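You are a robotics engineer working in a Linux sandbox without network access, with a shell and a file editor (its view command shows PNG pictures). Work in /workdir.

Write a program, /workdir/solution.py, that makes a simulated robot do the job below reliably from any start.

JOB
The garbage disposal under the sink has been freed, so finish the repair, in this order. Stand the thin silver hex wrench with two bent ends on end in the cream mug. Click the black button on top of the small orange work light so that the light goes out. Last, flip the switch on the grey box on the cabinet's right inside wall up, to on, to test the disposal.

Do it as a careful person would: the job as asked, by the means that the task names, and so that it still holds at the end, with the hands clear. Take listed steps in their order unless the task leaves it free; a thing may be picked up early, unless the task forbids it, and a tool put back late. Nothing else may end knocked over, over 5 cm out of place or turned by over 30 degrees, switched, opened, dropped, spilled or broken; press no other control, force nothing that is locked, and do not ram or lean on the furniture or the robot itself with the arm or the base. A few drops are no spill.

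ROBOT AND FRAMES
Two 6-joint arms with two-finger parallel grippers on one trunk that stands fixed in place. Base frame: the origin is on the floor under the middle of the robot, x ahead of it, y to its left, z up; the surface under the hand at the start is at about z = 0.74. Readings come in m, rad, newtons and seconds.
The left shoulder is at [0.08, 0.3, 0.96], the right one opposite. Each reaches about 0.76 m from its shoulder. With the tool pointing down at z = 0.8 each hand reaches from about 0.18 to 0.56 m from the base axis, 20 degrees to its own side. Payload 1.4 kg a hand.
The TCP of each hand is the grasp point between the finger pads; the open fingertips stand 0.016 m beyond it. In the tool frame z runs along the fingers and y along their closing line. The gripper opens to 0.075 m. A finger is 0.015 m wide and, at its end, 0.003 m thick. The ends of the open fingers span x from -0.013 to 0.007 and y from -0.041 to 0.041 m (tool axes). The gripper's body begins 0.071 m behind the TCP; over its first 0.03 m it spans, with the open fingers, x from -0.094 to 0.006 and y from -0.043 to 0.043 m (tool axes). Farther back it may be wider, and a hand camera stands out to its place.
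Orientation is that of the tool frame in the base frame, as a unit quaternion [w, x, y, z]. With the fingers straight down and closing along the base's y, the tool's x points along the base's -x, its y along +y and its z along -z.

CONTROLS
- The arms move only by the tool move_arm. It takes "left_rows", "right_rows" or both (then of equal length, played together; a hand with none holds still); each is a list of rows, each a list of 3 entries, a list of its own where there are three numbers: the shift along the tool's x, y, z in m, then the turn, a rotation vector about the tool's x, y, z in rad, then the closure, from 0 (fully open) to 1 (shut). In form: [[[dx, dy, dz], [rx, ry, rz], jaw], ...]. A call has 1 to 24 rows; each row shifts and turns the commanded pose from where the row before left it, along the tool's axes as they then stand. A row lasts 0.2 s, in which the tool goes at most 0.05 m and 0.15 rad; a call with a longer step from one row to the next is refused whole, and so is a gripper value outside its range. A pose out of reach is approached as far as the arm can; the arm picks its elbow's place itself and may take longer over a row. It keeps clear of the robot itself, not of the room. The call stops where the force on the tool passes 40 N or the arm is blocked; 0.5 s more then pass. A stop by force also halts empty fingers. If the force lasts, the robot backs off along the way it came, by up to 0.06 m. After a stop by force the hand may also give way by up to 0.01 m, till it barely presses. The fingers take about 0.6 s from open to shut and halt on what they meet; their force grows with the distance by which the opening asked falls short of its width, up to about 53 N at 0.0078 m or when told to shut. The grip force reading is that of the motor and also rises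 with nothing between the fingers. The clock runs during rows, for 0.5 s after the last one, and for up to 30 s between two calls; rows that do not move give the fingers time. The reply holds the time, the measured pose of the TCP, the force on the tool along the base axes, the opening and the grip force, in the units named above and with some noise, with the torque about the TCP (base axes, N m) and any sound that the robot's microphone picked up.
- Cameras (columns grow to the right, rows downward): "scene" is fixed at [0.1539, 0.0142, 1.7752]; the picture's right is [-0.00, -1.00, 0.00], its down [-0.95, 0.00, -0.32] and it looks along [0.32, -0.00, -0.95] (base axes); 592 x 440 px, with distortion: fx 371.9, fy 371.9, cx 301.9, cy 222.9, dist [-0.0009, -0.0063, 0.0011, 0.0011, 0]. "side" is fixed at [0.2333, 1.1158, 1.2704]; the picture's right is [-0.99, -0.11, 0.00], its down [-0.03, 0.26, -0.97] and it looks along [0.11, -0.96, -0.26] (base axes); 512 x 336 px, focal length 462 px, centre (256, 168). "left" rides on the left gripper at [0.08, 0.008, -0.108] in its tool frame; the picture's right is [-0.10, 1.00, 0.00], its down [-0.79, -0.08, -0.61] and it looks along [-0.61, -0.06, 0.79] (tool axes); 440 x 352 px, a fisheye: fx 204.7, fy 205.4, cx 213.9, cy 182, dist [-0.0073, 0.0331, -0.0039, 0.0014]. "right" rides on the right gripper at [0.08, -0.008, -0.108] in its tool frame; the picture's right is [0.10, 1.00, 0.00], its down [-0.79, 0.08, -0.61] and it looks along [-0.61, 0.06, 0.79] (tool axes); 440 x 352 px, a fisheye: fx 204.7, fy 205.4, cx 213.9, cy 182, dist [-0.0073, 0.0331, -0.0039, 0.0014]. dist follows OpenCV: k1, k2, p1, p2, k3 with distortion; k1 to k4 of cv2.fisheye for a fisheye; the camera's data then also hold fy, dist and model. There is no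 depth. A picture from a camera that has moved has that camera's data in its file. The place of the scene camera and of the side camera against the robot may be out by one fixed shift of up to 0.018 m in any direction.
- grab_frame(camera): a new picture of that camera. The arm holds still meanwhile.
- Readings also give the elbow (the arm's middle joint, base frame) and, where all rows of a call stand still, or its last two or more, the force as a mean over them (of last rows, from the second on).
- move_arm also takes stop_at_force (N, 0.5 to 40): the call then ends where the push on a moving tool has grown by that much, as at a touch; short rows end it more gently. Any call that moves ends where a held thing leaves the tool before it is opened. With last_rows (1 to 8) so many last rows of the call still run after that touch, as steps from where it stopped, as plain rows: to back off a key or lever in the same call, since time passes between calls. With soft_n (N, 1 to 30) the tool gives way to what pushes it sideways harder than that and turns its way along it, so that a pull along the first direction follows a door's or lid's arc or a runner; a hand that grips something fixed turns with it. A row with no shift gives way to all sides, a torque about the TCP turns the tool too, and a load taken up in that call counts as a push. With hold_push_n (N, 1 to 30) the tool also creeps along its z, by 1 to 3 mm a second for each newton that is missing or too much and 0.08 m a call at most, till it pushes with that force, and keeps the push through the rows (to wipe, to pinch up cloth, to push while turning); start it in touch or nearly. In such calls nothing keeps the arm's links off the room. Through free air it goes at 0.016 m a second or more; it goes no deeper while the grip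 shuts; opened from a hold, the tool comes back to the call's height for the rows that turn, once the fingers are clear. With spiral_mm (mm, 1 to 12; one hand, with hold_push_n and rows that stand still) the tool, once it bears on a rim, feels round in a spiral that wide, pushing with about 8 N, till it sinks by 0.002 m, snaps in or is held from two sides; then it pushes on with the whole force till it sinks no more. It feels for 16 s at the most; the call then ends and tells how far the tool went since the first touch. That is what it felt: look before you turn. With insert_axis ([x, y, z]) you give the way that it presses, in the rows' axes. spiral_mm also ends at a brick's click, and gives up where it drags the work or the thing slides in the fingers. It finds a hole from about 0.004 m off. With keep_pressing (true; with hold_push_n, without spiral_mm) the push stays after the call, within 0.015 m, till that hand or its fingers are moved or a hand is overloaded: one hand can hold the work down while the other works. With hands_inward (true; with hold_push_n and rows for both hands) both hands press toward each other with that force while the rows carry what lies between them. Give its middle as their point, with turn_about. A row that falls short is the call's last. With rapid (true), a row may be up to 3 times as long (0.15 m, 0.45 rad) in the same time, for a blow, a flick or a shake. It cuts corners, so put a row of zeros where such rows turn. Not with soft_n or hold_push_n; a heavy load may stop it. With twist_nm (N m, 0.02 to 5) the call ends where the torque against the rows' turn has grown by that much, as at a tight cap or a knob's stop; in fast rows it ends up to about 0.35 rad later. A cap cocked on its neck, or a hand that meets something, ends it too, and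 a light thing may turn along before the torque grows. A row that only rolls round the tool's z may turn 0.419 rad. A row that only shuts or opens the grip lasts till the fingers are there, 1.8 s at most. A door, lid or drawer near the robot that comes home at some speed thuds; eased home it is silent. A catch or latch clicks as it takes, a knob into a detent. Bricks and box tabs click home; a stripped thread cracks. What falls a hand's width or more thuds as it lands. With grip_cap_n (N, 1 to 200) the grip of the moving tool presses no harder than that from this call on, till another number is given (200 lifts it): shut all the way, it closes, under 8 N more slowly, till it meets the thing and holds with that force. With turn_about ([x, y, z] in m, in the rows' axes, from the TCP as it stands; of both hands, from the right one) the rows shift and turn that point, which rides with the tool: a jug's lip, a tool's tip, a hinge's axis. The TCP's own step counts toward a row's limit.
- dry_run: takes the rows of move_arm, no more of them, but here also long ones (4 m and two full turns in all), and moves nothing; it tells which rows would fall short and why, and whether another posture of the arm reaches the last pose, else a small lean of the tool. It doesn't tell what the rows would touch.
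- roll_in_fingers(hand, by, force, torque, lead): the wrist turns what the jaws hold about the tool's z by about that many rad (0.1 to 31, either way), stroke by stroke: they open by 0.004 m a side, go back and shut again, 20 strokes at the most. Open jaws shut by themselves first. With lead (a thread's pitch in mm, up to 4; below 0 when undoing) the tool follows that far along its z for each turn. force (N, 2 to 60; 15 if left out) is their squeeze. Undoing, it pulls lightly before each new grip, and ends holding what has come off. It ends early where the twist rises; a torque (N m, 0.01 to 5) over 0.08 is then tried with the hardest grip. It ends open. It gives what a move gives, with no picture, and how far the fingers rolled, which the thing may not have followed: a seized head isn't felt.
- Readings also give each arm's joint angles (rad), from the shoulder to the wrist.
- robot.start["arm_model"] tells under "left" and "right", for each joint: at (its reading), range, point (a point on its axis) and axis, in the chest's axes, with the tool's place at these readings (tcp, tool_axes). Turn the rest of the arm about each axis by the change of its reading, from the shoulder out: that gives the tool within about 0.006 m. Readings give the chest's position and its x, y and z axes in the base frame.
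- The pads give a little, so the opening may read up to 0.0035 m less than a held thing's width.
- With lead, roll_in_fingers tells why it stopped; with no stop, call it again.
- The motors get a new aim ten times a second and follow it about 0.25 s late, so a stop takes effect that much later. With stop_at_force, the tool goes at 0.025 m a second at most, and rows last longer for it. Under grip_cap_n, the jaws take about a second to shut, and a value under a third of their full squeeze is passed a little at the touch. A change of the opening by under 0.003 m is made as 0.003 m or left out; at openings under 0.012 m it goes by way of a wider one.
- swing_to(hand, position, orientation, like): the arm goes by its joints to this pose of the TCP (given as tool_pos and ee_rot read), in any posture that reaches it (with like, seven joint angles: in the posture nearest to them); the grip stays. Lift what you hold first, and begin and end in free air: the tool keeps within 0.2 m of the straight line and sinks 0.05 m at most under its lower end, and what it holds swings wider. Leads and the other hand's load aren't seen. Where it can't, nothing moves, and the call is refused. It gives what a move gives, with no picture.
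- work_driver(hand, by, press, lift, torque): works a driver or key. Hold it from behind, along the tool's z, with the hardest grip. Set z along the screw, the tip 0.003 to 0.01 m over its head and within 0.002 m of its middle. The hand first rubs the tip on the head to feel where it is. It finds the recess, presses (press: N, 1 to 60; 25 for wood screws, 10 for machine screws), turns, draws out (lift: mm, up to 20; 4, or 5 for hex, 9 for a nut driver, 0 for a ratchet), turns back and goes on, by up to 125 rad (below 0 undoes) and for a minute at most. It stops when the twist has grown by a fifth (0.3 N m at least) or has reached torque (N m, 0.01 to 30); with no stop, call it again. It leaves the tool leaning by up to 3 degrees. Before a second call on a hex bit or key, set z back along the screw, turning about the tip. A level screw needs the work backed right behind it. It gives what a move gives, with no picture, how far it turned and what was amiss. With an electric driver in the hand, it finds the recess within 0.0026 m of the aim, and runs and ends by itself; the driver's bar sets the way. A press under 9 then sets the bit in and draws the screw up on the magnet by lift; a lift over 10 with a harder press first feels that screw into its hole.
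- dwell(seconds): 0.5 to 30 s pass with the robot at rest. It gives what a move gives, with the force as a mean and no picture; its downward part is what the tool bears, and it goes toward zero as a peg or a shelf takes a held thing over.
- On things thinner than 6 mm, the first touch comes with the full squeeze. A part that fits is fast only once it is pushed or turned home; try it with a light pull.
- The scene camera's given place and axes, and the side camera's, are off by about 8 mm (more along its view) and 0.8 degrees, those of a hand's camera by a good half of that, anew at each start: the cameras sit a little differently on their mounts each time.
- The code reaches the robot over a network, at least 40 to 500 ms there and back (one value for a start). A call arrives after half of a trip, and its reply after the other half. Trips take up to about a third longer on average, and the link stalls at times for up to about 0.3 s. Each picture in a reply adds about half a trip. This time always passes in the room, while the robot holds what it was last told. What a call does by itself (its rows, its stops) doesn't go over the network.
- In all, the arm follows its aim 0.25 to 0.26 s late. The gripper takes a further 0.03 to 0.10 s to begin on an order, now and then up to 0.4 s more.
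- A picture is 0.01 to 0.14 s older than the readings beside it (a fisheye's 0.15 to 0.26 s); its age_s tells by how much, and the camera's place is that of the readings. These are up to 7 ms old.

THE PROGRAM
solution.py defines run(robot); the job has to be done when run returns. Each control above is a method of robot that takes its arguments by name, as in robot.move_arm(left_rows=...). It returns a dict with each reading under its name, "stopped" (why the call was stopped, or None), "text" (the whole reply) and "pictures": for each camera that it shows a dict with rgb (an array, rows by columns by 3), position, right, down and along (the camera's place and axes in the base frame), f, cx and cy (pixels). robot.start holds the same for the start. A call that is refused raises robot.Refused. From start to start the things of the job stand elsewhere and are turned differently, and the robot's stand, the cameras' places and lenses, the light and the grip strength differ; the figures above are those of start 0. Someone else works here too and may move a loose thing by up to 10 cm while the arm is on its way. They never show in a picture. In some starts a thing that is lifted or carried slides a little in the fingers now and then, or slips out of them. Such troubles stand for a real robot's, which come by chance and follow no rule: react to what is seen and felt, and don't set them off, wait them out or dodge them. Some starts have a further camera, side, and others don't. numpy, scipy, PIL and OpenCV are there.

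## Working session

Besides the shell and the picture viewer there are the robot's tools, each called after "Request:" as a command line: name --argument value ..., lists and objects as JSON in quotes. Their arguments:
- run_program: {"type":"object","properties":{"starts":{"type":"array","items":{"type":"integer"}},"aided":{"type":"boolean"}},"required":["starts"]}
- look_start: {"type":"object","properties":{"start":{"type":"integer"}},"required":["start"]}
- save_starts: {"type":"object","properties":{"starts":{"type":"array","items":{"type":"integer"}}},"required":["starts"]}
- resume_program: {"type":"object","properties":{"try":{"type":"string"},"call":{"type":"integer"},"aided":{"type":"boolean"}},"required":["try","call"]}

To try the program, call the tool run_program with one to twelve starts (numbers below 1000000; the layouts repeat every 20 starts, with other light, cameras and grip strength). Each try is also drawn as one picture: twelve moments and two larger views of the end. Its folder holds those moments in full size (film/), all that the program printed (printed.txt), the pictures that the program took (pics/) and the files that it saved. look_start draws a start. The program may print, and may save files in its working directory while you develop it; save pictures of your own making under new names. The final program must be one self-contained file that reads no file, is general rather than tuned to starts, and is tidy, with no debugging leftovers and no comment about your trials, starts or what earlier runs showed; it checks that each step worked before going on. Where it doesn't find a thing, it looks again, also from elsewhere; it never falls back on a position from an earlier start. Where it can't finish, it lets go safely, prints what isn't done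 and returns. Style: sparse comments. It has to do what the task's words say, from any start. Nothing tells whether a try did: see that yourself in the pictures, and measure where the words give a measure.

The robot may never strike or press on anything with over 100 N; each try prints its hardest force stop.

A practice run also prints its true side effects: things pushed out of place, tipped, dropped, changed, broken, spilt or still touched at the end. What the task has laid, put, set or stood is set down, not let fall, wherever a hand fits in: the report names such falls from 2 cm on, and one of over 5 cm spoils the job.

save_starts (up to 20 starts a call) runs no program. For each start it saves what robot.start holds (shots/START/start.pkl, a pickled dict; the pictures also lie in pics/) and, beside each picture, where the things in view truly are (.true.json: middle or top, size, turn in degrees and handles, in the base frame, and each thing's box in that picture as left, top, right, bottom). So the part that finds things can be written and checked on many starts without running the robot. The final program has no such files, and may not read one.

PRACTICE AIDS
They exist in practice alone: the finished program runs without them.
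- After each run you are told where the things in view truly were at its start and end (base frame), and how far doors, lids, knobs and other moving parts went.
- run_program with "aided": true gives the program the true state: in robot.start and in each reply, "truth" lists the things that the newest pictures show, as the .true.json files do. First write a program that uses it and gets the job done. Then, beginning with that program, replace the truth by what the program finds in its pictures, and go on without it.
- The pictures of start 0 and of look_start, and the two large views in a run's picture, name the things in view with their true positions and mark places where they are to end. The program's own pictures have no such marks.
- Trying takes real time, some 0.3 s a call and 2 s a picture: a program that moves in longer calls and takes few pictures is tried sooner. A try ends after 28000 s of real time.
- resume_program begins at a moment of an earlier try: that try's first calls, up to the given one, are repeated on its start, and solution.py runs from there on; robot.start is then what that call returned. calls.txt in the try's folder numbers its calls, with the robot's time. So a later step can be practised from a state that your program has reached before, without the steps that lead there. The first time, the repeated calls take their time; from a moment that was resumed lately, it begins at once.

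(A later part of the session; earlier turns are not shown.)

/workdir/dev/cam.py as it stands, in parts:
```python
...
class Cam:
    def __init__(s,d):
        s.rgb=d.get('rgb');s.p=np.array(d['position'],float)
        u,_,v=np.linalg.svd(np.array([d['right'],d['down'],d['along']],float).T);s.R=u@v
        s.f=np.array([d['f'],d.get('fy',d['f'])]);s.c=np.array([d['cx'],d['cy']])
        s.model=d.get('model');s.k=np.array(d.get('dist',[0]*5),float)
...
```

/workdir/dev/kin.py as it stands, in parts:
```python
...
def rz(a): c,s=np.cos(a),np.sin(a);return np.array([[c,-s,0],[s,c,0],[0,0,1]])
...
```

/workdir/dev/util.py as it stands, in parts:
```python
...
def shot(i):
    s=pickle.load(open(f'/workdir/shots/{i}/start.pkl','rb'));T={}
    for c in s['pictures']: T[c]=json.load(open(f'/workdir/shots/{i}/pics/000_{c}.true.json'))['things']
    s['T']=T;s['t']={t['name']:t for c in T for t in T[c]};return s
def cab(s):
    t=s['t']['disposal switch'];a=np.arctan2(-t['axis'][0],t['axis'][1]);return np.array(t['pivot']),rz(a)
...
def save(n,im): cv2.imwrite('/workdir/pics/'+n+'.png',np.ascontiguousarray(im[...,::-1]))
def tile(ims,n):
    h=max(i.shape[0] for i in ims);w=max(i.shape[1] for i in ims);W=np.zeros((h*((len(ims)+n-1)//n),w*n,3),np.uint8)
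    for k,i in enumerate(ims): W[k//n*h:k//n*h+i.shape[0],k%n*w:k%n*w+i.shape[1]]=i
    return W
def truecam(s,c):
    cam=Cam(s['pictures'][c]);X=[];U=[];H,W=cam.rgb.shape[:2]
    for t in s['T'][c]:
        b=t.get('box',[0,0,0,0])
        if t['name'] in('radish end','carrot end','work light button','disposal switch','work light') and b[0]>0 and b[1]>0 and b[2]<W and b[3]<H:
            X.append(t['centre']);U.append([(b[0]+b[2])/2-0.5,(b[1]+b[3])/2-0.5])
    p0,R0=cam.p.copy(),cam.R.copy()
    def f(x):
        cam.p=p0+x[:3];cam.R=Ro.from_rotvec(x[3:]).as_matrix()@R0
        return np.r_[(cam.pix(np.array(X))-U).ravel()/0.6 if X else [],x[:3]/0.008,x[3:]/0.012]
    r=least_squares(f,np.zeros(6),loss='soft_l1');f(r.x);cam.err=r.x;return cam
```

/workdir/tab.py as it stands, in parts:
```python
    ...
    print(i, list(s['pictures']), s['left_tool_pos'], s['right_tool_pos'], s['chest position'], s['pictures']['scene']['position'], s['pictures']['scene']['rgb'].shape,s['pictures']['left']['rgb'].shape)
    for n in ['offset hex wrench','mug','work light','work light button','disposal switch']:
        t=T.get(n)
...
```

```bash
cd /workdir/dev && cat >> util.py <<'E'
def patch(cam,o,ex,ey,n,m,step):
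    a,b=np.meshgrid((np.arange(n)-(n-1)/2)*step,(np.arange(m)-(m-1)/2)*step)
    uv=cam.pix(np.array(o)+a[...,None]*np.array(ex)+b[...,None]*np.array(ey)).astype(np.float32)
    return cv2.remap(cam.rgb,uv[...,0],uv[...,1],cv2.INTER_CUBIC)
E
cat > ov.py <<'E'
from util import *
W=[];M=[];S=[]
for i in range(60):
    s=shot(i);cam=truecam(s,'scene');t=s['t']
    if i>=20:
        t0=shot(i%20)['t'];
        if i%7==0: print(i,list(s['pictures']),[np.abs(np.array(t[n]['centre'])-t0[n]['centre']).max() for n in('mug','offset hex wrench','work light')],s['pictures']['scene']['position'],shot(i%20)['pictures']['scene']['position'])
    w=t['offset hex wrench'];R=rz(np.radians(w['yaw']))
    W.append(patch(cam,w['centre'],R[:,0],-R[:,1],160,100,0.001))
    m=t['mug'];R=rz(np.radians(m['yaw']));c=np.array(m['centre'])-0.019*R[:,0];c[2]=0.835
    M.append(patch(cam,c,R[:,0],-R[:,1],160,100,0.0013))
    p,R=cab(s);u=np.int32(cam.pix(p));im=cv2.copyMakeBorder(cam.rgb,50,50,50,50,0)
    S.append(cv2.resize(im[u[1]+10:u[1]+90,u[0]+10:u[0]+90],None,fx=2,fy=2,interpolation=cv2.INTER_CUBIC))
save('o',np.vstack([tile(W,10),tile(M,10)]));save('o2',tile(S,10))
print([i for i in range(60) if 'side' not in shot(i)['pictures']])
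E
python3 ov.py
```

```text
21 ['scene', 'right', 'left', 'side'] [np.float64(0.0), np.float64(0.0), np.float64(0.0)] [ 0.3423 -0.0184  1.8051] [0.2702 0.227  1.7585]
28 ['scene', 'right', 'left', 'side'] [np.float64(0.0), np.float64(0.0), np.float64(0.0)] [ 0.2255 -0.073   2.1601] [0.1195 0.0093 1.7728]
35 ['scene', 'right', 'left', 'side'] [np.float64(0.0), np.float64(0.0), np.float64(0.0)] [ 0.2915 -0.1099  1.8501] [0.275  0.0227 1.858 ]
42 ['scene', 'right', 'left', 'side'] [np.float64(0.0), np.float64(0.0), np.float64(0.0)] [ 0.264  -0.0773  1.8128] [ 0.4122 -0.1709  1.8186]
49 ['scene', 'right', 'left', 'side'] [np.float64(0.0), np.float64(0.0), np.float64(0.0)] [0.3651 0.0143 1.8381] [0.0589 0.0889 2.1202]
56 ['scene', 'right', 'left', 'side'] [np.float64(0.0), np.float64(0.0), np.float64(0.0)] [ 0.6169 -0.2283  1.9048] [ 0.543  -0.0904  1.9069]
[]
```

View /workdir/pics/o.png

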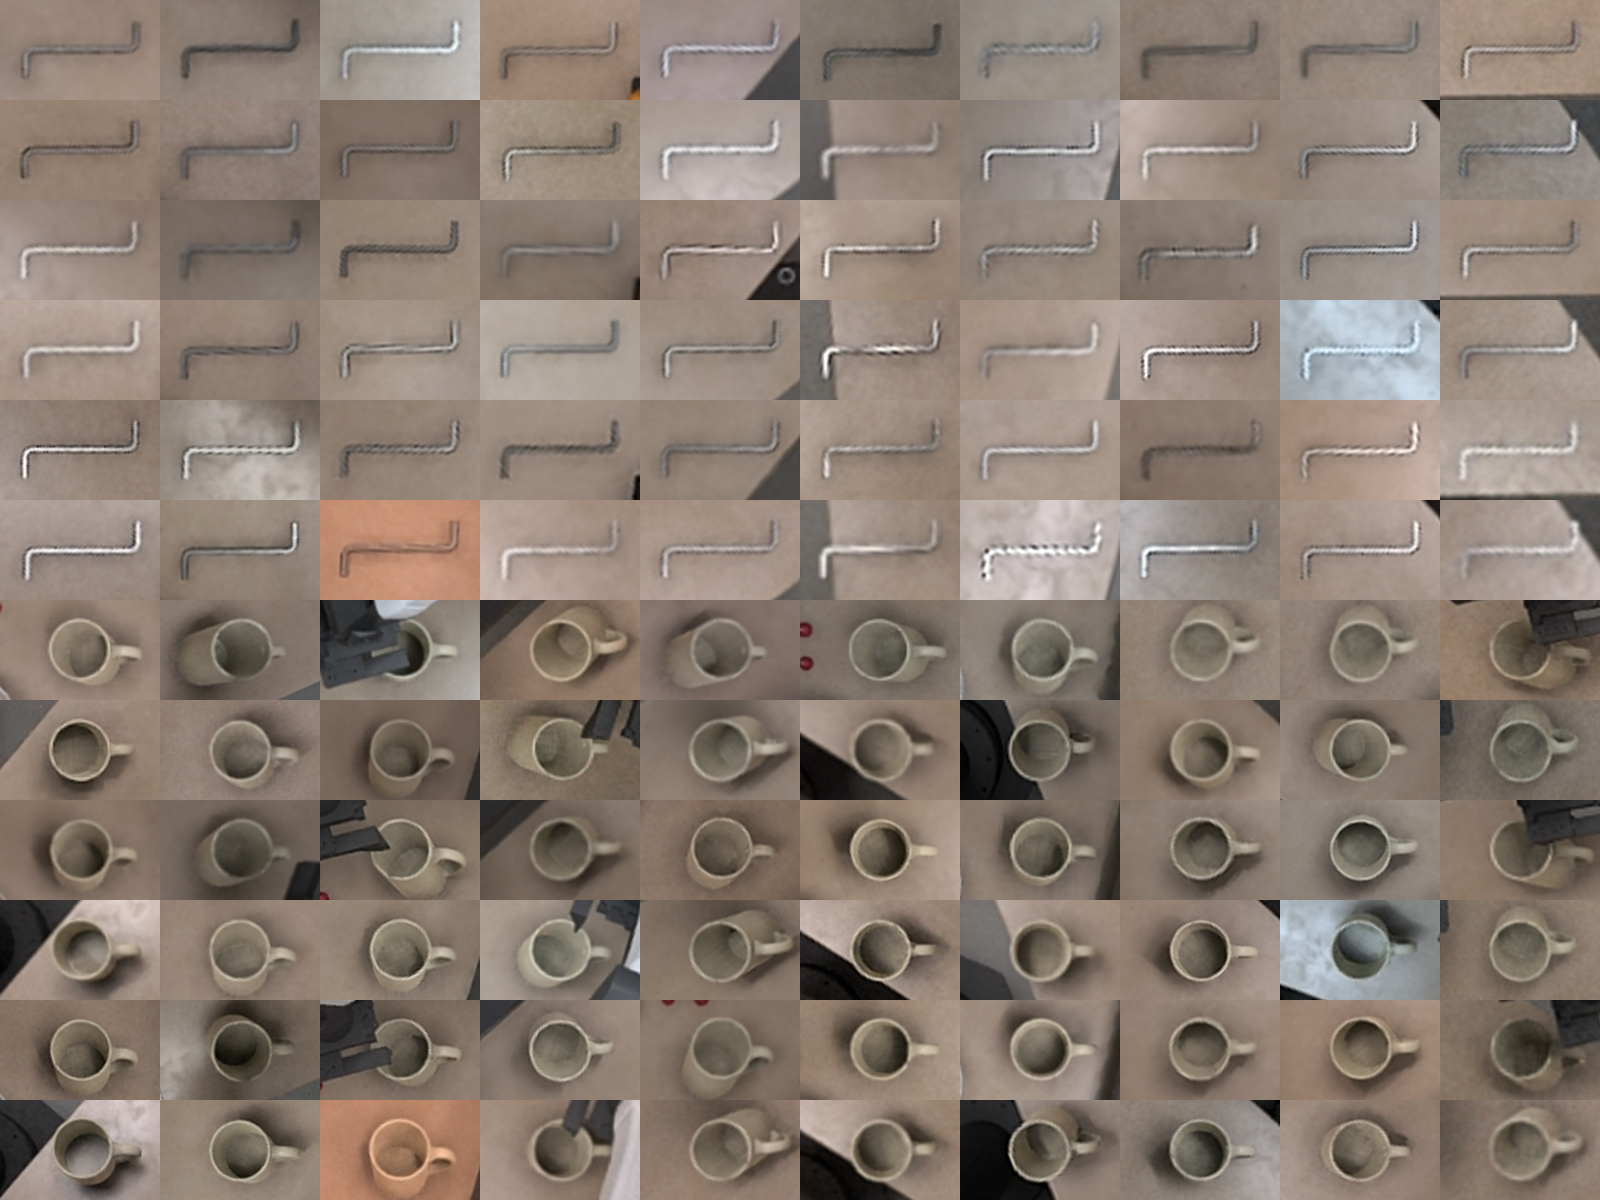

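View /workdir/pics/o2.png

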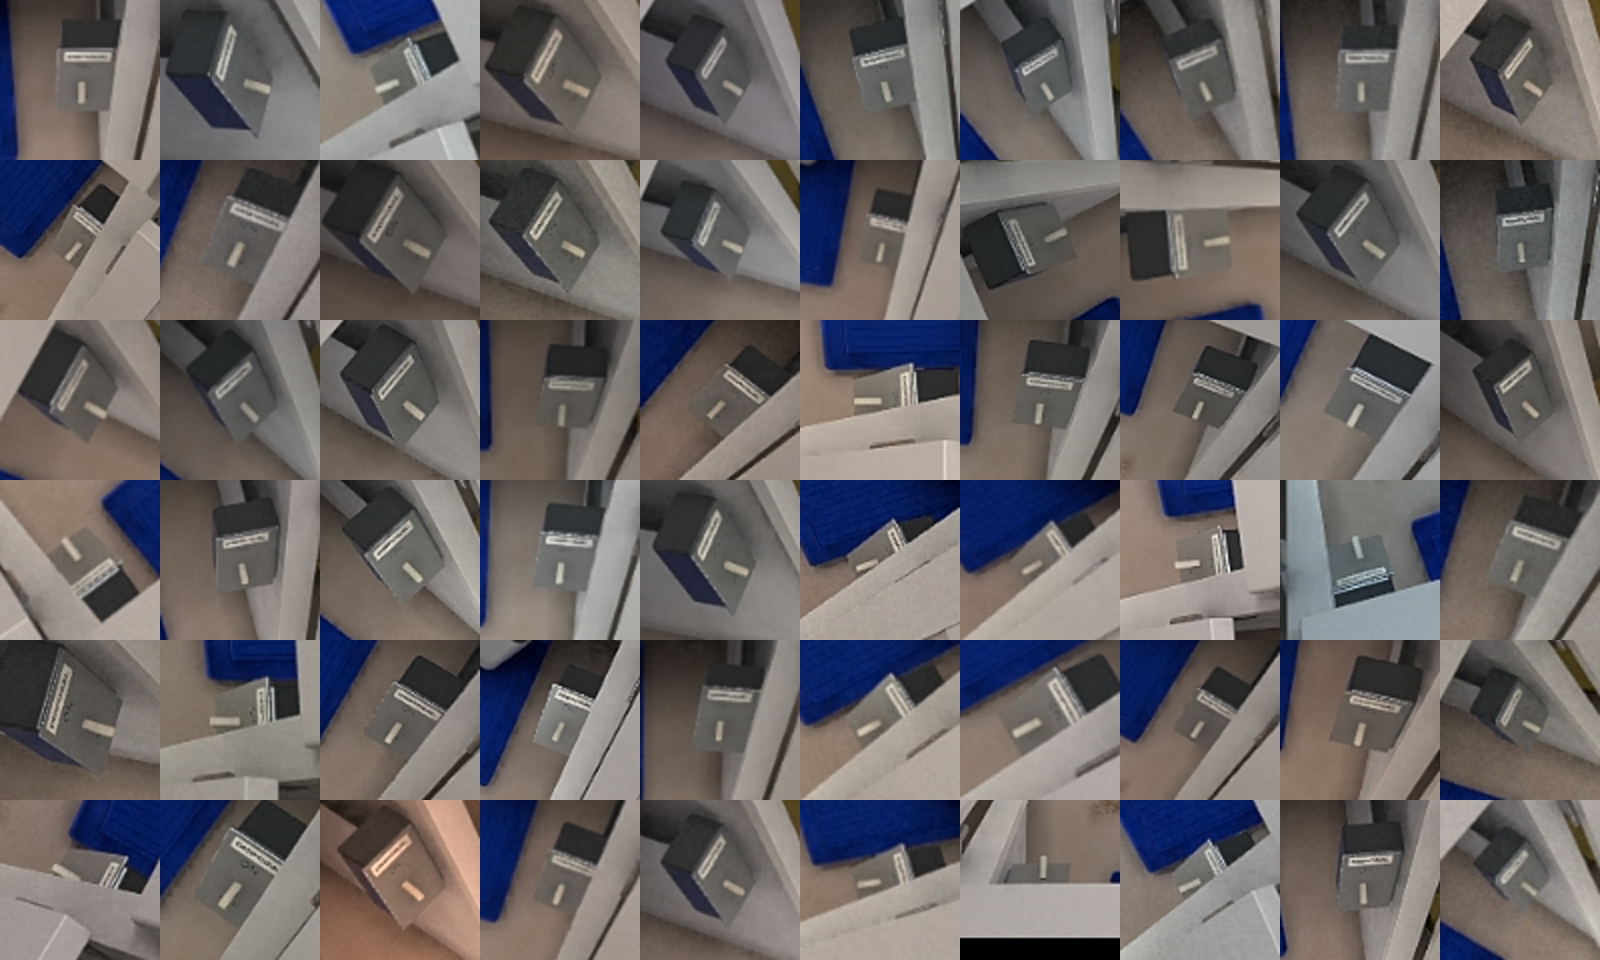

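```bash
cd /workdir/dev && cat > p1_geom.py <<'E'
"""Stand the hex wrench in the mug, click the work light off, flip the disposal switch on."""
import itertools
import re

import cv2
import numpy as np
from scipy import ndimage
from scipy.optimize import least_squares, minimize
from scipy.spatial.transform import Rotation

TABLE = 0.74
UP = np.array([0.0, 0.0, 1.0])
SIDE = {"left": 1.0, "right": -1.0}

# Sizes of the things, in metres.
SHAFT, LEG, ROD = 0.111, 0.027, 0.003
MUG_R, MUG_TOP, MUG_FLOOR = 0.0372, TABLE + 0.095, TABLE + 0.008
BUTTON_R, BUTTON_TOP = 0.009, TABLE + 0.087
SWITCH_Z = TABLE + 0.30

# Points of the hand in the tool frame.
TIP = np.array([0.002, 0.0, 0.016])
PINCH = np.array([0.002, 0.0, 0.013])


class Trouble(Exception):
    """A step cannot go on."""


def rx(a):
    c, s = np.cos(a), np.sin(a)
    return np.array([[1, 0, 0], [0, c, -s], [0, s, c]])


def ry(a):
    c, s = np.cos(a), np.sin(a)
    return np.array([[c, 0, s], [0, 1, 0], [-s, 0, c]])


def rz(a):
    c, s = np.cos(a), np.sin(a)
    return np.array([[c, -s, 0], [s, c, 0], [0, 0, 1]])


def turn(vector):
    return cv2.Rodrigues(np.asarray(vector, float))[0]


def rotvec(matrix):
    return Rotation.from_matrix(matrix).as_rotvec()


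def norm(v):
    return np.linalg.norm(v, axis=-1)


def wrap(a):
    return (a + np.pi) % (2 * np.pi) - np.pi


def heading(a):
    return np.array([np.cos(a), np.sin(a), 0.0])


def tool_frame(yaw, tilt, roll=0.0):
    """Fingers swung up from straight down by tilt toward yaw; the camera is then underneath."""
    return rz(yaw) @ ry(np.pi - tilt) @ rz(roll)


def placed(point, frame, offset):
    """The TCP pose that puts a point of the tool at a point of the room."""
    return point - frame @ offset, frame


# ---------------------------------------------------------------- kinematics

Q_LOW = np.array([-2.0, -1.535, 0.245, -1.535, -1.535, -2.059])
Q_HIGH = np.array([2.0, 2.059, 3.054, 1.535, 1.535, 2.059])
UPPER, FORE, CRANK, NECK = 0.264, np.hypot(0.245, 0.06), np.arctan2(0.06, 0.245), 0.074
WRIST = np.array([-0.044, 0.0, -0.1663])
FLANGE = ry(np.pi / 2)
STIFFNESS = np.array([80.0, 80.0, 80.0, 10.0, 10.0, 10.0])


def root(hand):
    return np.array([0.06, 0.3 * SIDE[hand], 0.96])


def chain(hand, q):
    """Origins and frames of shoulder, elbow, wrist pitch, wrist centre and tool."""
    swing = rz(q[0])
    shoulder = root(hand) + 0.02 * swing[:, 0]
    upper = swing @ ry(q[1])
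    elbow = shoulder + UPPER * upper[:, 2]
    fore = swing @ ry(q[1] + q[2] - np.pi / 2)
    pitch = elbow + fore @ [0.245, 0, 0.06]
    neck = fore @ ry(q[3])
    wrist = pitch + NECK * neck[:, 0]
    tool = neck @ rz(q[4]) @ rx(q[5]) @ FLANGE
    return (shoulder, upper), (elbow, fore), (pitch, neck), (wrist, neck), (wrist - tool @ WRIST, tool)


def forward(hand, q):
    return chain(hand, q)[-1]


def inverse(hand, p, frame):
    """Joint angles for a TCP pose, or None where it is out of reach."""
    w = p + frame @ WRIST - root(hand)
    swing = np.arctan2(w[1], w[0])
    m = rz(-swing) @ frame @ FLANGE.T
    yaw, pitch = np.arcsin(np.clip(m[1, 0], -1, 1)), np.arctan2(-m[2, 0], m[0, 0])
    rest = (ry(pitch) @ rz(yaw)).T @ m
    r, z = np.hypot(w[0], w[1]) - 0.02 - NECK * np.cos(pitch), w[2] + NECK * np.sin(pitch)
    c = (r * r + z * z - UPPER ** 2 - FORE ** 2) / (2 * UPPER * FORE)
    if abs(c) > 1:
        return None
    bend = np.arccos(c)
    lift = np.arctan2(r, z) - np.arctan2(FORE * np.sin(bend), UPPER + FORE * np.cos(bend))
    q = np.array([swing, lift, bend + CRANK, wrap(pitch - lift - bend - CRANK + np.pi / 2), yaw,
                  np.arctan2(rest[2, 1], rest[1, 1])])
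    return q if slack(q) >= 0 else None


def slack(q):
    return min((q - Q_LOW).min(), (Q_HIGH - q).min())


def jacobian(hand, q, offset):
    def at(v):
        p, frame = forward(hand, v)
        return p + frame @ offset
    return np.array([(at(q + d) - at(q - d)) / 2e-4 for d in np.eye(6) * 1e-4]).T


# ---------------------------------------------------------------- collision model

FINGER_BALLS = np.array([[-0.006, 0.004, -0.016, 0.011], [-0.012, 0.006, -0.042, 0.017],
                         [-0.046, 0.003, -0.051, 0.014], [-0.084, 0.003, -0.058, 0.011]])
HAND_BALLS = np.array([[x, y, -0.088, 0.019] for x in (-0.012, -0.044, -0.076) for y in (-0.026, 0.026)]
                      + [[-0.044, 0, -0.12, 0.036], [-0.044, 0, -0.166, 0.036], [0.015, 0, -0.12, 0.01],
                         [0.04, 0, -0.12, 0.01], [0.062, 0, -0.12, 0.01], [0.089, 0, -0.12, 0.021]])
LINK_BALLS = (np.array([[0, 0, z, 0.042] for z in (0.0, 0.07, 0.14, 0.2, 0.264)]),
              np.array([[x, 0, 0.06, 0.038] for x in (0.04, 0.09, 0.14, 0.19)]),
              np.array([[0, 0, 0, 0.044]]), np.array([[0, 0, 0.066, 0.042]]))
ARM_BALL_COUNT = 9

# The cabinet about the switch's pivot (x inward, y left, z up): low and high corners of boxes.
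CABINET = np.array([[[-0.082, -0.075, -0.3], [-0.06, -0.024, 0.32]],
                    [[-0.06, -0.075, -0.3], [0.5, -0.036, 0.32]],
                    [[-0.126, -0.29, -0.3], [-0.09, -0.062, 0.32]],
                    [[-0.142, -0.53, -0.3], [-0.09, -0.29, 0.32]],
                    [[-0.11, -0.075, 0.29], [0.5, 0.86, 0.5]],
                    [[-0.13, 0.78, -0.3], [0.5, 1.3, 0.32]],
                    [[0.12, -0.075, -0.3], [0.5, 0.86, 0.32]],
                    [[-0.003, -0.036, -0.058], [0.12, 0.036, 0.058]]])
TRUNK = np.array([[[-0.1, -0.42, 0.8], [0.16, 0.42, 0.862]], [[-0.07, -0.04, 0.86], [0.01, 0.04, 1.9]]])


def balls(hand, q, opening=0.075, load=None):
    """Spheres (x, y, z, r) that cover the arm, the hand and what it holds."""
    fingers = [np.c_[FINGER_BALLS[:, 0], s * (FINGER_BALLS[:, 1] + opening / 2), FINGER_BALLS[:, 2:]] for s in (-1, 1)]
    tool = np.vstack([HAND_BALLS] + fingers + ([] if load is None else [load]))
    return np.vstack([np.c_[b[:, :3] @ frame.T + p, b[:, 3]]
                      for b, (p, frame) in zip(LINK_BALLS + (tool,), chain(hand, q))])


def box_distance(points, boxes):
    d = np.maximum(boxes[None, :, 0] - points[:, None], points[:, None] - boxes[None, :, 1])
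    return (norm(np.maximum(d, 0)) + np.minimum(d.max(2), 0)).min(1)


def slab_distance(across, above):
    return np.hypot(np.maximum(across, 0), np.maximum(above, 0)) + np.minimum(np.maximum(across, above), 0)


class Room:
    """What the arms must keep off."""
    STEP, CORNER, SHAPE = 0.004, np.array([0.1, -0.7]), (200, 350)

    def __init__(self):
        self.cabinet = None
        self.posts = {}
        self.clutter = []
        self.arms = {}

    def lookup(self, field, points):
        cell = np.clip(np.rint((points[..., :2] - self.CORNER) / self.STEP).astype(int), 0, np.array(self.SHAPE) - 1)
        return field[cell[..., 0], cell[..., 1]]

    def gaps(self, hand, spheres, skip=()):
        p = spheres[:, :3]
        d = p[:, 2] - TABLE
        if self.cabinet is not None and "cabinet" not in skip:
            pivot, frame = self.cabinet
            d = np.minimum(d, box_distance((p - pivot) @ frame, CABINET))
        for name, (centre, radius, top) in self.posts.items():
            if name not in skip:
                d = np.minimum(d, slab_distance(norm(p[:, :2] - centre[:2]) - radius, p[:, 2] - top))
        for field, top in self.clutter:
            d = np.minimum(d, slab_distance(self.lookup(field, p), p[:, 2] - top))
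        for name, other in self.arms.items():
            if name != hand:
                d = np.minimum(d, (norm(p[:, None] - other[None, :, :3]) - other[None, :, 3]).min(1))
        outer = slice(ARM_BALL_COUNT, None)
        own = np.vstack([spheres[:4], np.r_[root(hand) - 0.06 * UP, 0.05]])
        d[outer] = np.minimum(d[outer], box_distance(p[outer], TRUNK))
        d[outer] = np.minimum(d[outer], (norm(p[outer, None] - own[None, :, :3]) - own[None, :, 3]).min(1))
        return d - spheres[:, 3]

    def gap(self, hand, q, opening=0.075, load=None, skip=()):
        return self.gaps(hand, balls(hand, q, opening, load), skip).min()


def between(hand, a, b, straight):
    """Postures from a to b, by the joints or with the TCP on a straight line."""
    pa, pb = forward(hand, a)[0], forward(hand, b)[0]
    count = int(max(np.abs(b - a).max() / 0.05, norm(pb - pa) / 0.015)) + 2
    path = [a + t * (b - a) for t in np.linspace(0, 1, count)]
    if straight:
        path = [a] + [inverse(hand, pa + t * (pb - pa), forward(hand, q)[1])
                      for t, q in zip(np.linspace(0, 1, count)[1:-1], path[1:-1])] + [b]
        if any(q is None for q in path) or np.abs(np.diff(path, axis=0)).max() > 0.2:
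            return None
    return path


def find_path(room, hand, start, goal, opening=0.075, load=None):
    """Postures from start to goal that keep off the room; None if there is no such way."""
    ends = [room.gaps(hand, balls(hand, q, opening, load)) for q in (start, goal)]

    def leg(a, b, need):
        for straight in (True, False):
            path = between(hand, a, b, straight)
            if path and all((room.gaps(hand, balls(hand, q, opening, load)) >= need).all() for q in path[1:-1]):
                return path

    rng = np.random.default_rng(0)
    middle = (start + goal) / 2
    for margin in (0.035, 0.02):
        need = np.minimum(margin, np.minimum(*ends) - 0.003)
        path = leg(start, goal, need)
        if path:
            return path
        for spread in np.linspace(0.1, 0.9, 150):
            via = np.clip(middle + spread * rng.normal(size=6) * [0.6, 0.8, 0.8, 1, 0.5, 0.5], Q_LOW + 0.15, Q_HIGH - 0.2)
            if room.gap(hand, via, opening, load) > margin:
                first = leg(start, via, need)
                second = first and leg(via, goal, need)
                if second:
                    return first + second[1:]
    return None
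E
cat > p3_plan.py <<'E'


# ---------------------------------------------------------------- choosing poses

GRIP_IN = 0.026
HOVER = 0.04
RAISE = 0.115


def merit(room, hand, poses, opening, skip=(), enough=0.035, least=0.008):
    """How well the arm can take these poses: up to 2, or None if it cannot."""
    worst_slack, worst_gap = 0.3, enough
    for pose in poses:
        q = inverse(hand, *pose)
        if q is None:
            return None
        worst_slack = min(worst_slack, slack(q))
        gaps = room.gaps(hand, balls(hand, q, opening), skip)
        worst_gap = min(worst_gap, np.delete(gaps, [-8, -7, -4, -3]).min(), gaps.min() + 0.012)
        if worst_slack < 0.08 or worst_gap < least:
            return None
    return worst_slack / 0.3 + worst_gap / enough


def pick_pose(centre, yaw, tilt, inset=GRIP_IN):
    """The hand on the lying wrench, whose free end points along yaw and toward the camera."""
    grip = np.r_[centre[:2], TABLE + ROD] - (SHAFT / 2 + ROD - inset) * heading(yaw)
    return placed(grip, tool_frame(yaw + np.pi, -tilt), PINCH)


def lifted(pose, by):
    return pose[0] + by * UP, pose[1]


def pick_merit(room, hand, centre, yaw, tilt, inset=GRIP_IN):
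    pose = pick_pose(centre, yaw, tilt, inset)
    low = merit(room, hand, [pose, lifted(pose, -0.0)], 0.03)
    high = low and merit(room, hand, [lifted(pose, HOVER), lifted(pose, 0.1)], 0.075)
    return high and min(low, high)


def stand_pose(mug, yaw, tilt, free_end):
    """The hand with the wrench's free end (tool frame) on the floor of the mug."""
    return placed(np.r_[mug[:2], MUG_FLOOR + ROD], tool_frame(yaw, tilt), free_end)


def best_stand(room, hand, mug, shaft, reach):
    """Merit, yaw and tilt for standing up a wrench that runs along shaft in the tool frame."""
    upright = np.arctan2(shaft[0], shaft[2])
    best = None
    for lean, yaw in itertools.product((0.2, 0.1), np.radians(np.arange(-170, 180, 10))):
        pose = stand_pose(mug, yaw, upright - lean, PINCH + reach * shaft)
        value = merit(room, hand, [pose, lifted(pose, RAISE), lifted(pose, 0.05)], 0.04, skip=("mug",))
        if value:
            q = inverse(hand, *pose)
            value -= 0.1 * abs(q[5]) + 0.1 * abs(q[4]) - lean
            if best is None or value > best[0]:
                best = value, yaw, upright - lean
    return best


def held_shaft(tilt):
    return np.array([np.cos(tilt), 0, np.sin(tilt)])


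def pick_options(room, centre, yaw, mug):
    """Ways to take the wrench so that the same hand can stand it in the mug, best first."""
    options = []
    for hand, tilt in itertools.product(SIDE, np.radians([18, 12, 6, 0])):
        picks = [(pick_merit(room, hand, centre, y, tilt), y) for y in (yaw, wrap(yaw + np.pi))]
        if any(value for value, _ in picks):
            stand = best_stand(room, hand, mug, held_shaft(tilt), SHAFT + ROD - GRIP_IN)
            options += [(min(value, stand[0]) + 0.3 * (value + stand[0]) + 0.5 * tilt, hand, y, tilt)
                        for value, y in picks if value and stand]
    return sorted(options, reverse=True)


def press_options(room, button):
    """Hand frames for pressing the button with the shut fingertips, best first."""
    options = []
    for hand, tilt, swing in itertools.product(SIDE, np.radians(np.arange(5, 66, 10)), np.radians(np.arange(-60, 61, 20))):
        away = button - root(hand)
        frame = tool_frame(np.arctan2(away[1], away[0]) + swing, tilt)
        pose = placed(button, frame, TIP)
        value = merit(room, hand, [pose, lifted(pose, 0.06), lifted(pose, -0.015)], 0.0, skip=("light",))
        if value:
            options.append((value - 0.6 * abs(tilt - 0.1) - 0.3 * abs(swing), hand, frame))
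    return sorted(options, key=lambda o: -o[0])


UNDER = np.array([-0.014, 0.0, -0.028])


def flip_options(room):
    """Hand frames for lifting the lever with the shut fingertips, best first."""
    pivot, axes = room.cabinet
    inward = np.arctan2(axes[1, 0], axes[0, 0])
    options = []
    for hand, yaw, rise, roll in itertools.product(SIDE, np.radians(np.arange(-48, 13, 4)),
                                                   np.radians([12, 16, 20, 25, 30]), np.radians([-20, 0, 20])):
        frame = tool_frame(inward + yaw, np.pi / 2 + rise, roll)
        postures = [inverse(hand, *placed(pivot + axes @ (UNDER + d), frame, TIP)) for d in ([0, 0, 0], [0, 0, 0.03], [-0.06, 0, 0])]
        if all(q is not None for q in postures):
            gap = min(np.delete(room.gaps(hand, balls(hand, q, 0.0)), [-8, -4]).min() for q in postures)
            room_left = min(slack(q) for q in postures)
            options.append((min(gap, 0.025) / 0.025 + 0.5 * min(room_left, 0.4) / 0.4 + 0.5 * rise - 0.3 * abs(roll) - 0.3 * abs(yaw + 0.2),
                            hand, frame, gap, room_left, np.degrees([yaw, rise, roll])))
    return sorted(options, key=lambda o: -o[0])
E
cat > t_plan.py <<'E'
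import time
exec(open('p1_geom.py').read()+open('p3_plan.py').read())
from util import shot,cab
np.set_printoptions(precision=3,suppress=True,linewidth=200)
def mkroom(s):
    t=s['t'];room=Room();room.cabinet=cab(s)
    m=t['mug'];mug=np.array(m['centre'])-0.019*heading(np.radians(m['yaw']))
    room.posts={'mug':(mug,0.04,MUG_TOP),'handle':(mug+0.058*heading(np.radians(m['yaw'])),0.022,MUG_TOP-0.008),'light':(np.array(t['work light']['centre']),0.038,BUTTON_TOP),'bowl':(np.array(t['scrap bowl']['centre']),0.076,0.808)}
    return room,mug
if __name__=='__main__':
  for i in range(20):
    s=shot(i);room,mug=mkroom(s);w=s['t']['offset hex wrench'];t0=time.time()
    o=pick_options(room,np.array(w['centre']),np.radians(w['yaw']+2),mug)
    b=press_options(room,np.array(s['t']['work light button']['handles'][0]))
    f=flip_options(room)
    print(i,[(round(v,2),h,int(np.degrees(y)),round(np.degrees(t))) for v,h,y,t in o[:2]],'|',[(round(v,2),h,round(np.degrees(np.arccos(-F[2,2])))) for v,h,F in b[:1]],'|',[(x[1],round(x[3],3),round(x[4],2),x[5]) for x in f[:1]],round(time.time()-t0,1))
E
python3 t_plan.py | sed 's/np.float64//g'
```

```text
0 [((3.19), 'left', 142, 12), ((3.17), 'left', 142, 6)] | [((1.99), 'left', 5)] | [('left', (0.026), (0.4), array([-24.,  16.,   0.]))] 1.6
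1 [] | [((1.99), 'left', 5)] | [('left', (0.033), (0.4), array([-32.,  20.,   0.]))] 0.5
2 [((3.03), 'left', 15, 18), ((2.88), 'left', 15, 12)] | [((1.99), 'left', 5)] | [('right', (0.022), (0.29), array([-20.,  16.,   0.]))] 0.8
3 [((3.09), 'left', 98, 6), ((2.79), 'left', 98, 0)] | [((1.99), 'left', 5)] | [('right', (0.022), (0.29), array([-20.,  16.,   0.]))] 0.7
4 [((3.02), 'right', -93, 6), ((2.94), 'left', 86, 6)] | [((1.99), 'left', 5)] | [('left', (0.026), (0.43), array([-24.,  12.,   0.]))] 0.7
5 [((3.2), 'left', 54, 12), ((3.2), 'left', 54, 18)] | [((1.99), 'left', 5)] | [] 0.6
6 [((2.92), 'right', -101, 12), ((2.84), 'right', -101, 6)] | [((1.99), 'left', 5)] | [('left', (0.026), (0.38), array([-24.,  20.,   0.]))] 0.9
7 [((3.16), 'left', 154, 6), ((3.01), 'left', 154, 12)] | [((1.99), 'left', 5)] | [('left', (0.026), (0.35), array([-24.,  20.,   0.]))] 0.9
8 [((2.98), 'right', -178, 6), ((2.88), 'left', -178, 6)] | [((1.99), 'left', 5)] | [('right', (0.022), (0.29), array([-20.,  16.,   0.]))] 0.9
9 [((3.2), 'right', 136, 12), ((3.2), 'right', 136, 18)] | [((1.99), 'left', 5)] | [('left', (0.033), (0.4), array([-32.,  20.,   0.]))] 0.7
10 [] | [((1.59), 'left', 45)] | [('right', (0.009), (0.39), array([-8., 12.,  0.]))] 0.3
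11 [] | [((1.99), 'left', 5)] | [('left', (0.026), (0.38), array([-24.,  20.,   0.]))] 0.7
12 [((3.16), 'left', -139, 6), ((3.03), 'left', -139, 12)] | [((1.99), 'left', 5)] | [('left', (0.026), (0.35), array([-24.,  20.,   0.]))] 0.7
13 [((3.16), 'right', 143, 18), ((3.15), 'right', 143, 12)] | [((1.9), 'left', 15)] | [('right', (0.009), (0.25), array([-8., 16.,  0.]))] 0.5
14 [((3.19), 'right', 99, 18), ((3.18), 'right', 99, 12)] | [((1.99), 'left', 5)] | [('left', (0.033), (0.4), array([-32.,  20.,   0.]))] 0.6
15 [((3.2), 'left', 178, 12), ((3.19), 'left', 178, 18)] | [((1.99), 'left', 5)] | [] 0.3
16 [((2.83), 'right', -27, 18), ((2.7), 'right', -27, 12)] | [((1.69), 'left', 35)] | [('right', (0.009), (0.46), array([-8., 12.,  0.]))] 0.4
17 [((2.6), 'left', 28, 0), ((2.58), 'left', -152, 0)] | [((1.99), 'left', 5)] | [('left', (0.026), (0.47), array([-24.,  16.,   0.]))] 0.9
18 [((2.96), 'right', 139, 18), ((2.89), 'right', 139, 12)] | [((1.99), 'left', 5)] | [('right', (0.009), (0.25), array([-8., 16.,  0.]))] 0.5
19 [((3.18), 'right', -168, 6), ((3.14), 'left', 11, 12)] | [((1.99), 'left', 5)] | [('left', (0.026), (0.43), array([-24.,  12.,   0.]))] 0.7
```

```bash
cd /workdir/dev && cat > p4_robot.py <<'E'


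# ---------------------------------------------------------------- driving the arms

class Arm:
    """One arm, with the pose it was last told to hold."""

    def __init__(self, job, hand):
        self.job, self.hand = job, hand
        self.p, self.frame = self.pose()
        self.jaw = 1 - self.opening() / 0.075

    def reading(self, name):
        return np.array(self.job.last[f"{self.hand}_{name}"], float)

    def opening(self):
        return float(self.reading("opening"))

    def joints(self):
        a, s = self.reading("joint angles"), SIDE[self.hand]
        return np.array([-s * a[0], a[1], a[3], a[4], s * (a[5] - np.pi / 2), -s * a[6]])

    def pose(self):
        return self.reading("tool_pos"), forward(self.hand, self.joints())[1]

    def point(self, offset):
        p, frame = self.pose()
        return p + frame @ offset

    def play(self, poses, opening=None, pace=0.03, **options):
        """Go through the poses; returns why the arm stopped early, or None."""
        if opening is not None:
            self.jaw = float(np.clip(1 - opening / 0.075, 0, 1))
        steps, p, frame = [], self.p, self.frame
        for to_p, to_frame in poses:
            spin = rotvec(frame.T @ to_frame)
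            count = max(1, int(np.ceil(max(norm(to_p - p), 0.3 * norm(spin)) / pace)))
            steps += [(p + (to_p - p) * t, frame @ turn(spin * t)) for t in np.arange(1, count + 1) / count]
            p, frame = to_p, to_frame
        for first in range(0, len(steps), 24):
            batch = [(self.p, self.frame)] + steps[first:first + 24]
            rows = [[(a[1].T @ (b[0] - a[0])).tolist(), rotvec(a[1].T @ b[1]).tolist(), self.jaw]
                    for a, b in zip(batch, batch[1:])]
            stopped = self.job.call("move_arm", **{f"{self.hand}_rows": rows}, **options)["stopped"]
            self.p, self.frame = batch[-1]
            if stopped:
                row = re.search(r"row (\d+)", stopped)
                k = min(int(row.group(1)), len(rows)) if row else len(rows)
                (a, self.frame), (b, _) = batch[k - 1], batch[k]
                line = (b - a) / max(norm(b - a), 1e-9)
                self.p = a + line * ((self.pose()[0] - a) @ line)
                return stopped
        return None

    def shift(self, by, **options):
        return self.play([(self.p + by, self.frame)], **options)

    def grip(self, opening):
        return self.play([(self.p, self.frame)], opening)

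    def aim(self, point, offset, within=0.002, tries=5):
        """Correct the command until a point of the tool is measured at the given place."""
        for _ in range(tries):
            error = point - self.point(offset)
            if norm(error) < within:
                break
            self.shift(error * min(1.0, 0.03 / norm(error)), pace=0.012)

    def travel(self, pose, opening=None, load=None, pace=0.03):
        """Go to a pose through free air."""
        job = self.job
        job.room.arms = {name: balls(name, arm.joints()) for name, arm in job.arms.items()}
        goal = inverse(self.hand, *pose)
        start = np.clip(self.joints(), Q_LOW + 0.01, Q_HIGH - 0.01)
        path = goal is not None and find_path(job.room, self.hand, start, goal, max(self.opening(), opening or 0), load)
        if not path:
            raise Trouble(f"no clear way for the {self.hand} arm")
        stride = 2 if pace >= 0.03 else 1
        poses = [forward(self.hand, q) for q in path[1:-1:stride]] + [pose]
        return self.play(poses, opening, pace)
E
cat > aided1.py <<'E'

import pickle
np.set_printoptions(precision=4,suppress=True,linewidth=200)
def rest_pose(hand):
    return np.array([0.30, 0.40*SIDE[hand], 1.03]), tool_frame(-0.0*SIDE[hand], 0.6)
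class Job:
    def __init__(self, robot):
        self.robot=robot; self.last=dict(robot.start); self.room=Room(); self.T={}; self.log=[]
        self.arms={h:Arm(self,h) for h in SIDE}; self.note(robot.start,'start')
    def note(self,r,tag):
        tr=r.get('truth',[])
        if isinstance(tr,dict): tr=tr.get('things',[])
        for t in tr: self.T[t['name']]=t
    def call(self,name,**kw):
        r=getattr(self.robot,name)(**kw); self.last.update(r); self.note(r,name)
        if r['stopped']: print('   stop',r['stopped'][:150])
        for l in r['text'].split('\n'):
            if 'sound' in l or 'heard' in l or 'short' in l: print('   ',l[:200])
        return r
    def look(self,cam,tag):
        r=self.call('grab_frame',camera=cam)
        self.log.append(dict(tag=tag,cam=cam,pic=r['pictures'][cam],truth=r.get('truth'),T=dict(self.T),last={k:v for k,v in self.last.items() if k.startswith(('left','right','clock'))}))
    def show(self,tag,arm,off=TIP):
        print(tag,self.last['clock'],'at',arm.point(off),'cmd',arm.p+arm.frame@off,'F',arm.reading('wrist_force'),'open',arm.opening())
def run(robot):
    job=Job(robot)
    try: work(job)
    finally: pickle.dump(job.log,open('log.pkl','wb'))
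def work(job):
    T=job.T;room=job.room
    t=T['disposal switch'];room.cabinet=np.array(t['pivot']),rz(np.arctan2(-t['axis'][0],t['axis'][1]))
    m=T['mug'];mug=np.array(m['centre'])-0.019*heading(np.radians(m['yaw']))
    room.posts={'mug':(mug,0.04,MUG_TOP),'handle':(mug+0.058*heading(np.radians(m['yaw'])),0.022,MUG_TOP-0.008),'light':(np.array(T['work light']['centre']),0.038,BUTTON_TOP),'bowl':(np.array(T['scrap bowl']['centre']),0.076,0.808)}
    for h,a in job.arms.items():
        a.shift(0.05*UP);a.travel(rest_pose(h));job.show('rest',a)
    for c in ('scene','left','right'): job.look(c,'rest')
    w=T['offset hex wrench']
    o=pick_options(room,np.array(w['centre']),np.radians(w['yaw']+2),mug)
    if o:
        _,h,yaw,tilt=o[0];a=job.arms[h];print(o[0])
        pose=pick_pose(np.array(w['centre']),yaw,tilt)
        a.travel(lifted(pose,0.1));job.look(h,'pick100')
        w=T['offset hex wrench'];pose=pick_pose(np.array(w['centre']),yaw,tilt);g=pose[0]+pose[1]@PINCH
        a.play([lifted(pose,HOVER)]);a.aim(g+HOVER*UP,PINCH);job.show('hover',a,PINCH);job.look(h,'pick40')
        a.play([(a.p-0.025*UP,a.frame)],0.03,0.012);a.aim(g+0.015*UP,PINCH);job.look(h,'pick15')
        for k in range(6):
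            a.shift(-0.004*UP);job.show('down',a,PINCH)
        job.look(h,'pick0')
        a.grip(0);job.show('shut',a,PINCH);job.look(h,'gripped')
        a.shift(0.06*UP,pace=0.012);job.show('lifted',a,PINCH);job.look(h,'lifted');job.look('side','lifted');print(T['offset hex wrench'])
        shaft=held_shaft(tilt);reach=SHAFT+ROD-GRIP_IN
        _,sy,st=best_stand(room,h,mug,shaft,reach);print('stand',sy,st)
        end=PINCH+reach*shaft;pose=stand_pose(mug,sy,st,end)
        load=np.array([np.r_[PINCH+shaft*d,0.012] for d in (0.03,0.06,reach)])
        a.shift(0.06*UP,pace=0.02)
        a.travel(lifted(pose,RAISE),load=load,pace=0.02);job.look(h,'over');job.look('scene','over');job.look('side','over')
        m=T['mug'];mug=np.array(m['centre'])-0.019*heading(np.radians(m['yaw']));g=np.r_[mug[:2],MUG_FLOOR+ROD]
        a.aim(g+0.105*UP,end);job.look(h,'over2');print(T['offset hex wrench'])
        a.shift(-0.05*UP,pace=0.012);a.aim(g+0.055*UP,end);job.look(h,'half')
        a.shift(-0.045*UP,pace=0.012);job.show('in',a,end)
        for k in range(3):
            a.shift(-0.004*UP);job.show('down',a,end)
        job.look(h,'in');job.look('side','in');print(T['offset hex wrench'])
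        a.grip(0.025);job.look(h,'let');print(T['offset hex wrench'])
        a.shift(-0.05*a.frame[:,2],pace=0.012);job.look(h,'out');print(T['offset hex wrench'])
        a.shift(0.06*UP);job.look(h,'out2');a.travel(rest_pose(h),0.075);job.look('scene','stood');print(T['offset hex wrench'])
    b=np.array(T['work light button']['handles'][0])
    _,h,F=press_options(room,b)[0];a=job.arms[h]
    a.travel(placed(b+0.08*UP,F,TIP));job.look(h,'button80')
    b=np.array(T['work light button']['handles'][0])
    a.aim(b+0.04*UP,TIP);job.look(h,'button40');a.grip(0);job.look(h,'button40shut');a.aim(b+0.015*UP,TIP);job.look(h,'button15');job.look('scene','button15')
    for k in range(9):
        a.shift(-0.004*UP);job.show('press',a)
    job.look(h,'pressed');print(T['work light button'])
    a.shift(0.06*UP);a.aim(b+0.04*UP,TIP);job.look(h,'button40after');a.travel(rest_pose(h),0.075);job.look('scene','dark')
    f=flip_options(room);pv,ax=room.cabinet
    if f: _,h,F,*_=f[0]
    else:
        h='left';d=pv-root(h);F=tool_frame(np.arctan2(d[1],d[0]),np.pi/2+0.26)
    a=job.arms[h];u=pv+ax@UNDER
    a.travel(placed(u-0.18*F[:,2]*[1,1,0],F,TIP));job.look(h,'sw180')
    a.travel(placed(u-0.11*F[:,2]*[1,1,0],F,TIP));job.look(h,'sw110');a.grip(0);job.look(h,'sw110shut')
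    a.play([placed(u-0.06*F[:,2]*[1,1,0],F,TIP)],pace=0.012);job.show('sw',a);job.look(h,'sw60')
    a.aim(u-0.035*F[:,2]*[1,1,0],TIP);job.show('sw',a);job.look(h,'sw35')
    a.shift(0.03*F[:,2]*[1,1,0],pace=0.006);a.aim(u,TIP,tries=3);job.show('sw',a);print(a.joints());job.look(h,'sw0');job.look('side','sw0')
    for k in range(10):
        a.shift(0.01*UP);job.show('lift',a)
        if a.point(TIP)[2]>pv[2]+0.005: break
    job.look(h,'swup');job.look('side','swup');print(T['disposal switch'])
    a.play([placed(u-0.06*F[:,2]*[1,1,0],F,TIP)],pace=0.012);job.look(h,'sw60after')
    a.play([placed(u-0.11*F[:,2]*[1,1,0],F,TIP)],pace=0.012);job.look(h,'sw110after')
    a.travel(rest_pose(h));job.look('scene','end')
E
cat p1_geom.py p3_plan.py p4_robot.py aided1.py > ../solution.py
```

```text
(no output)
```

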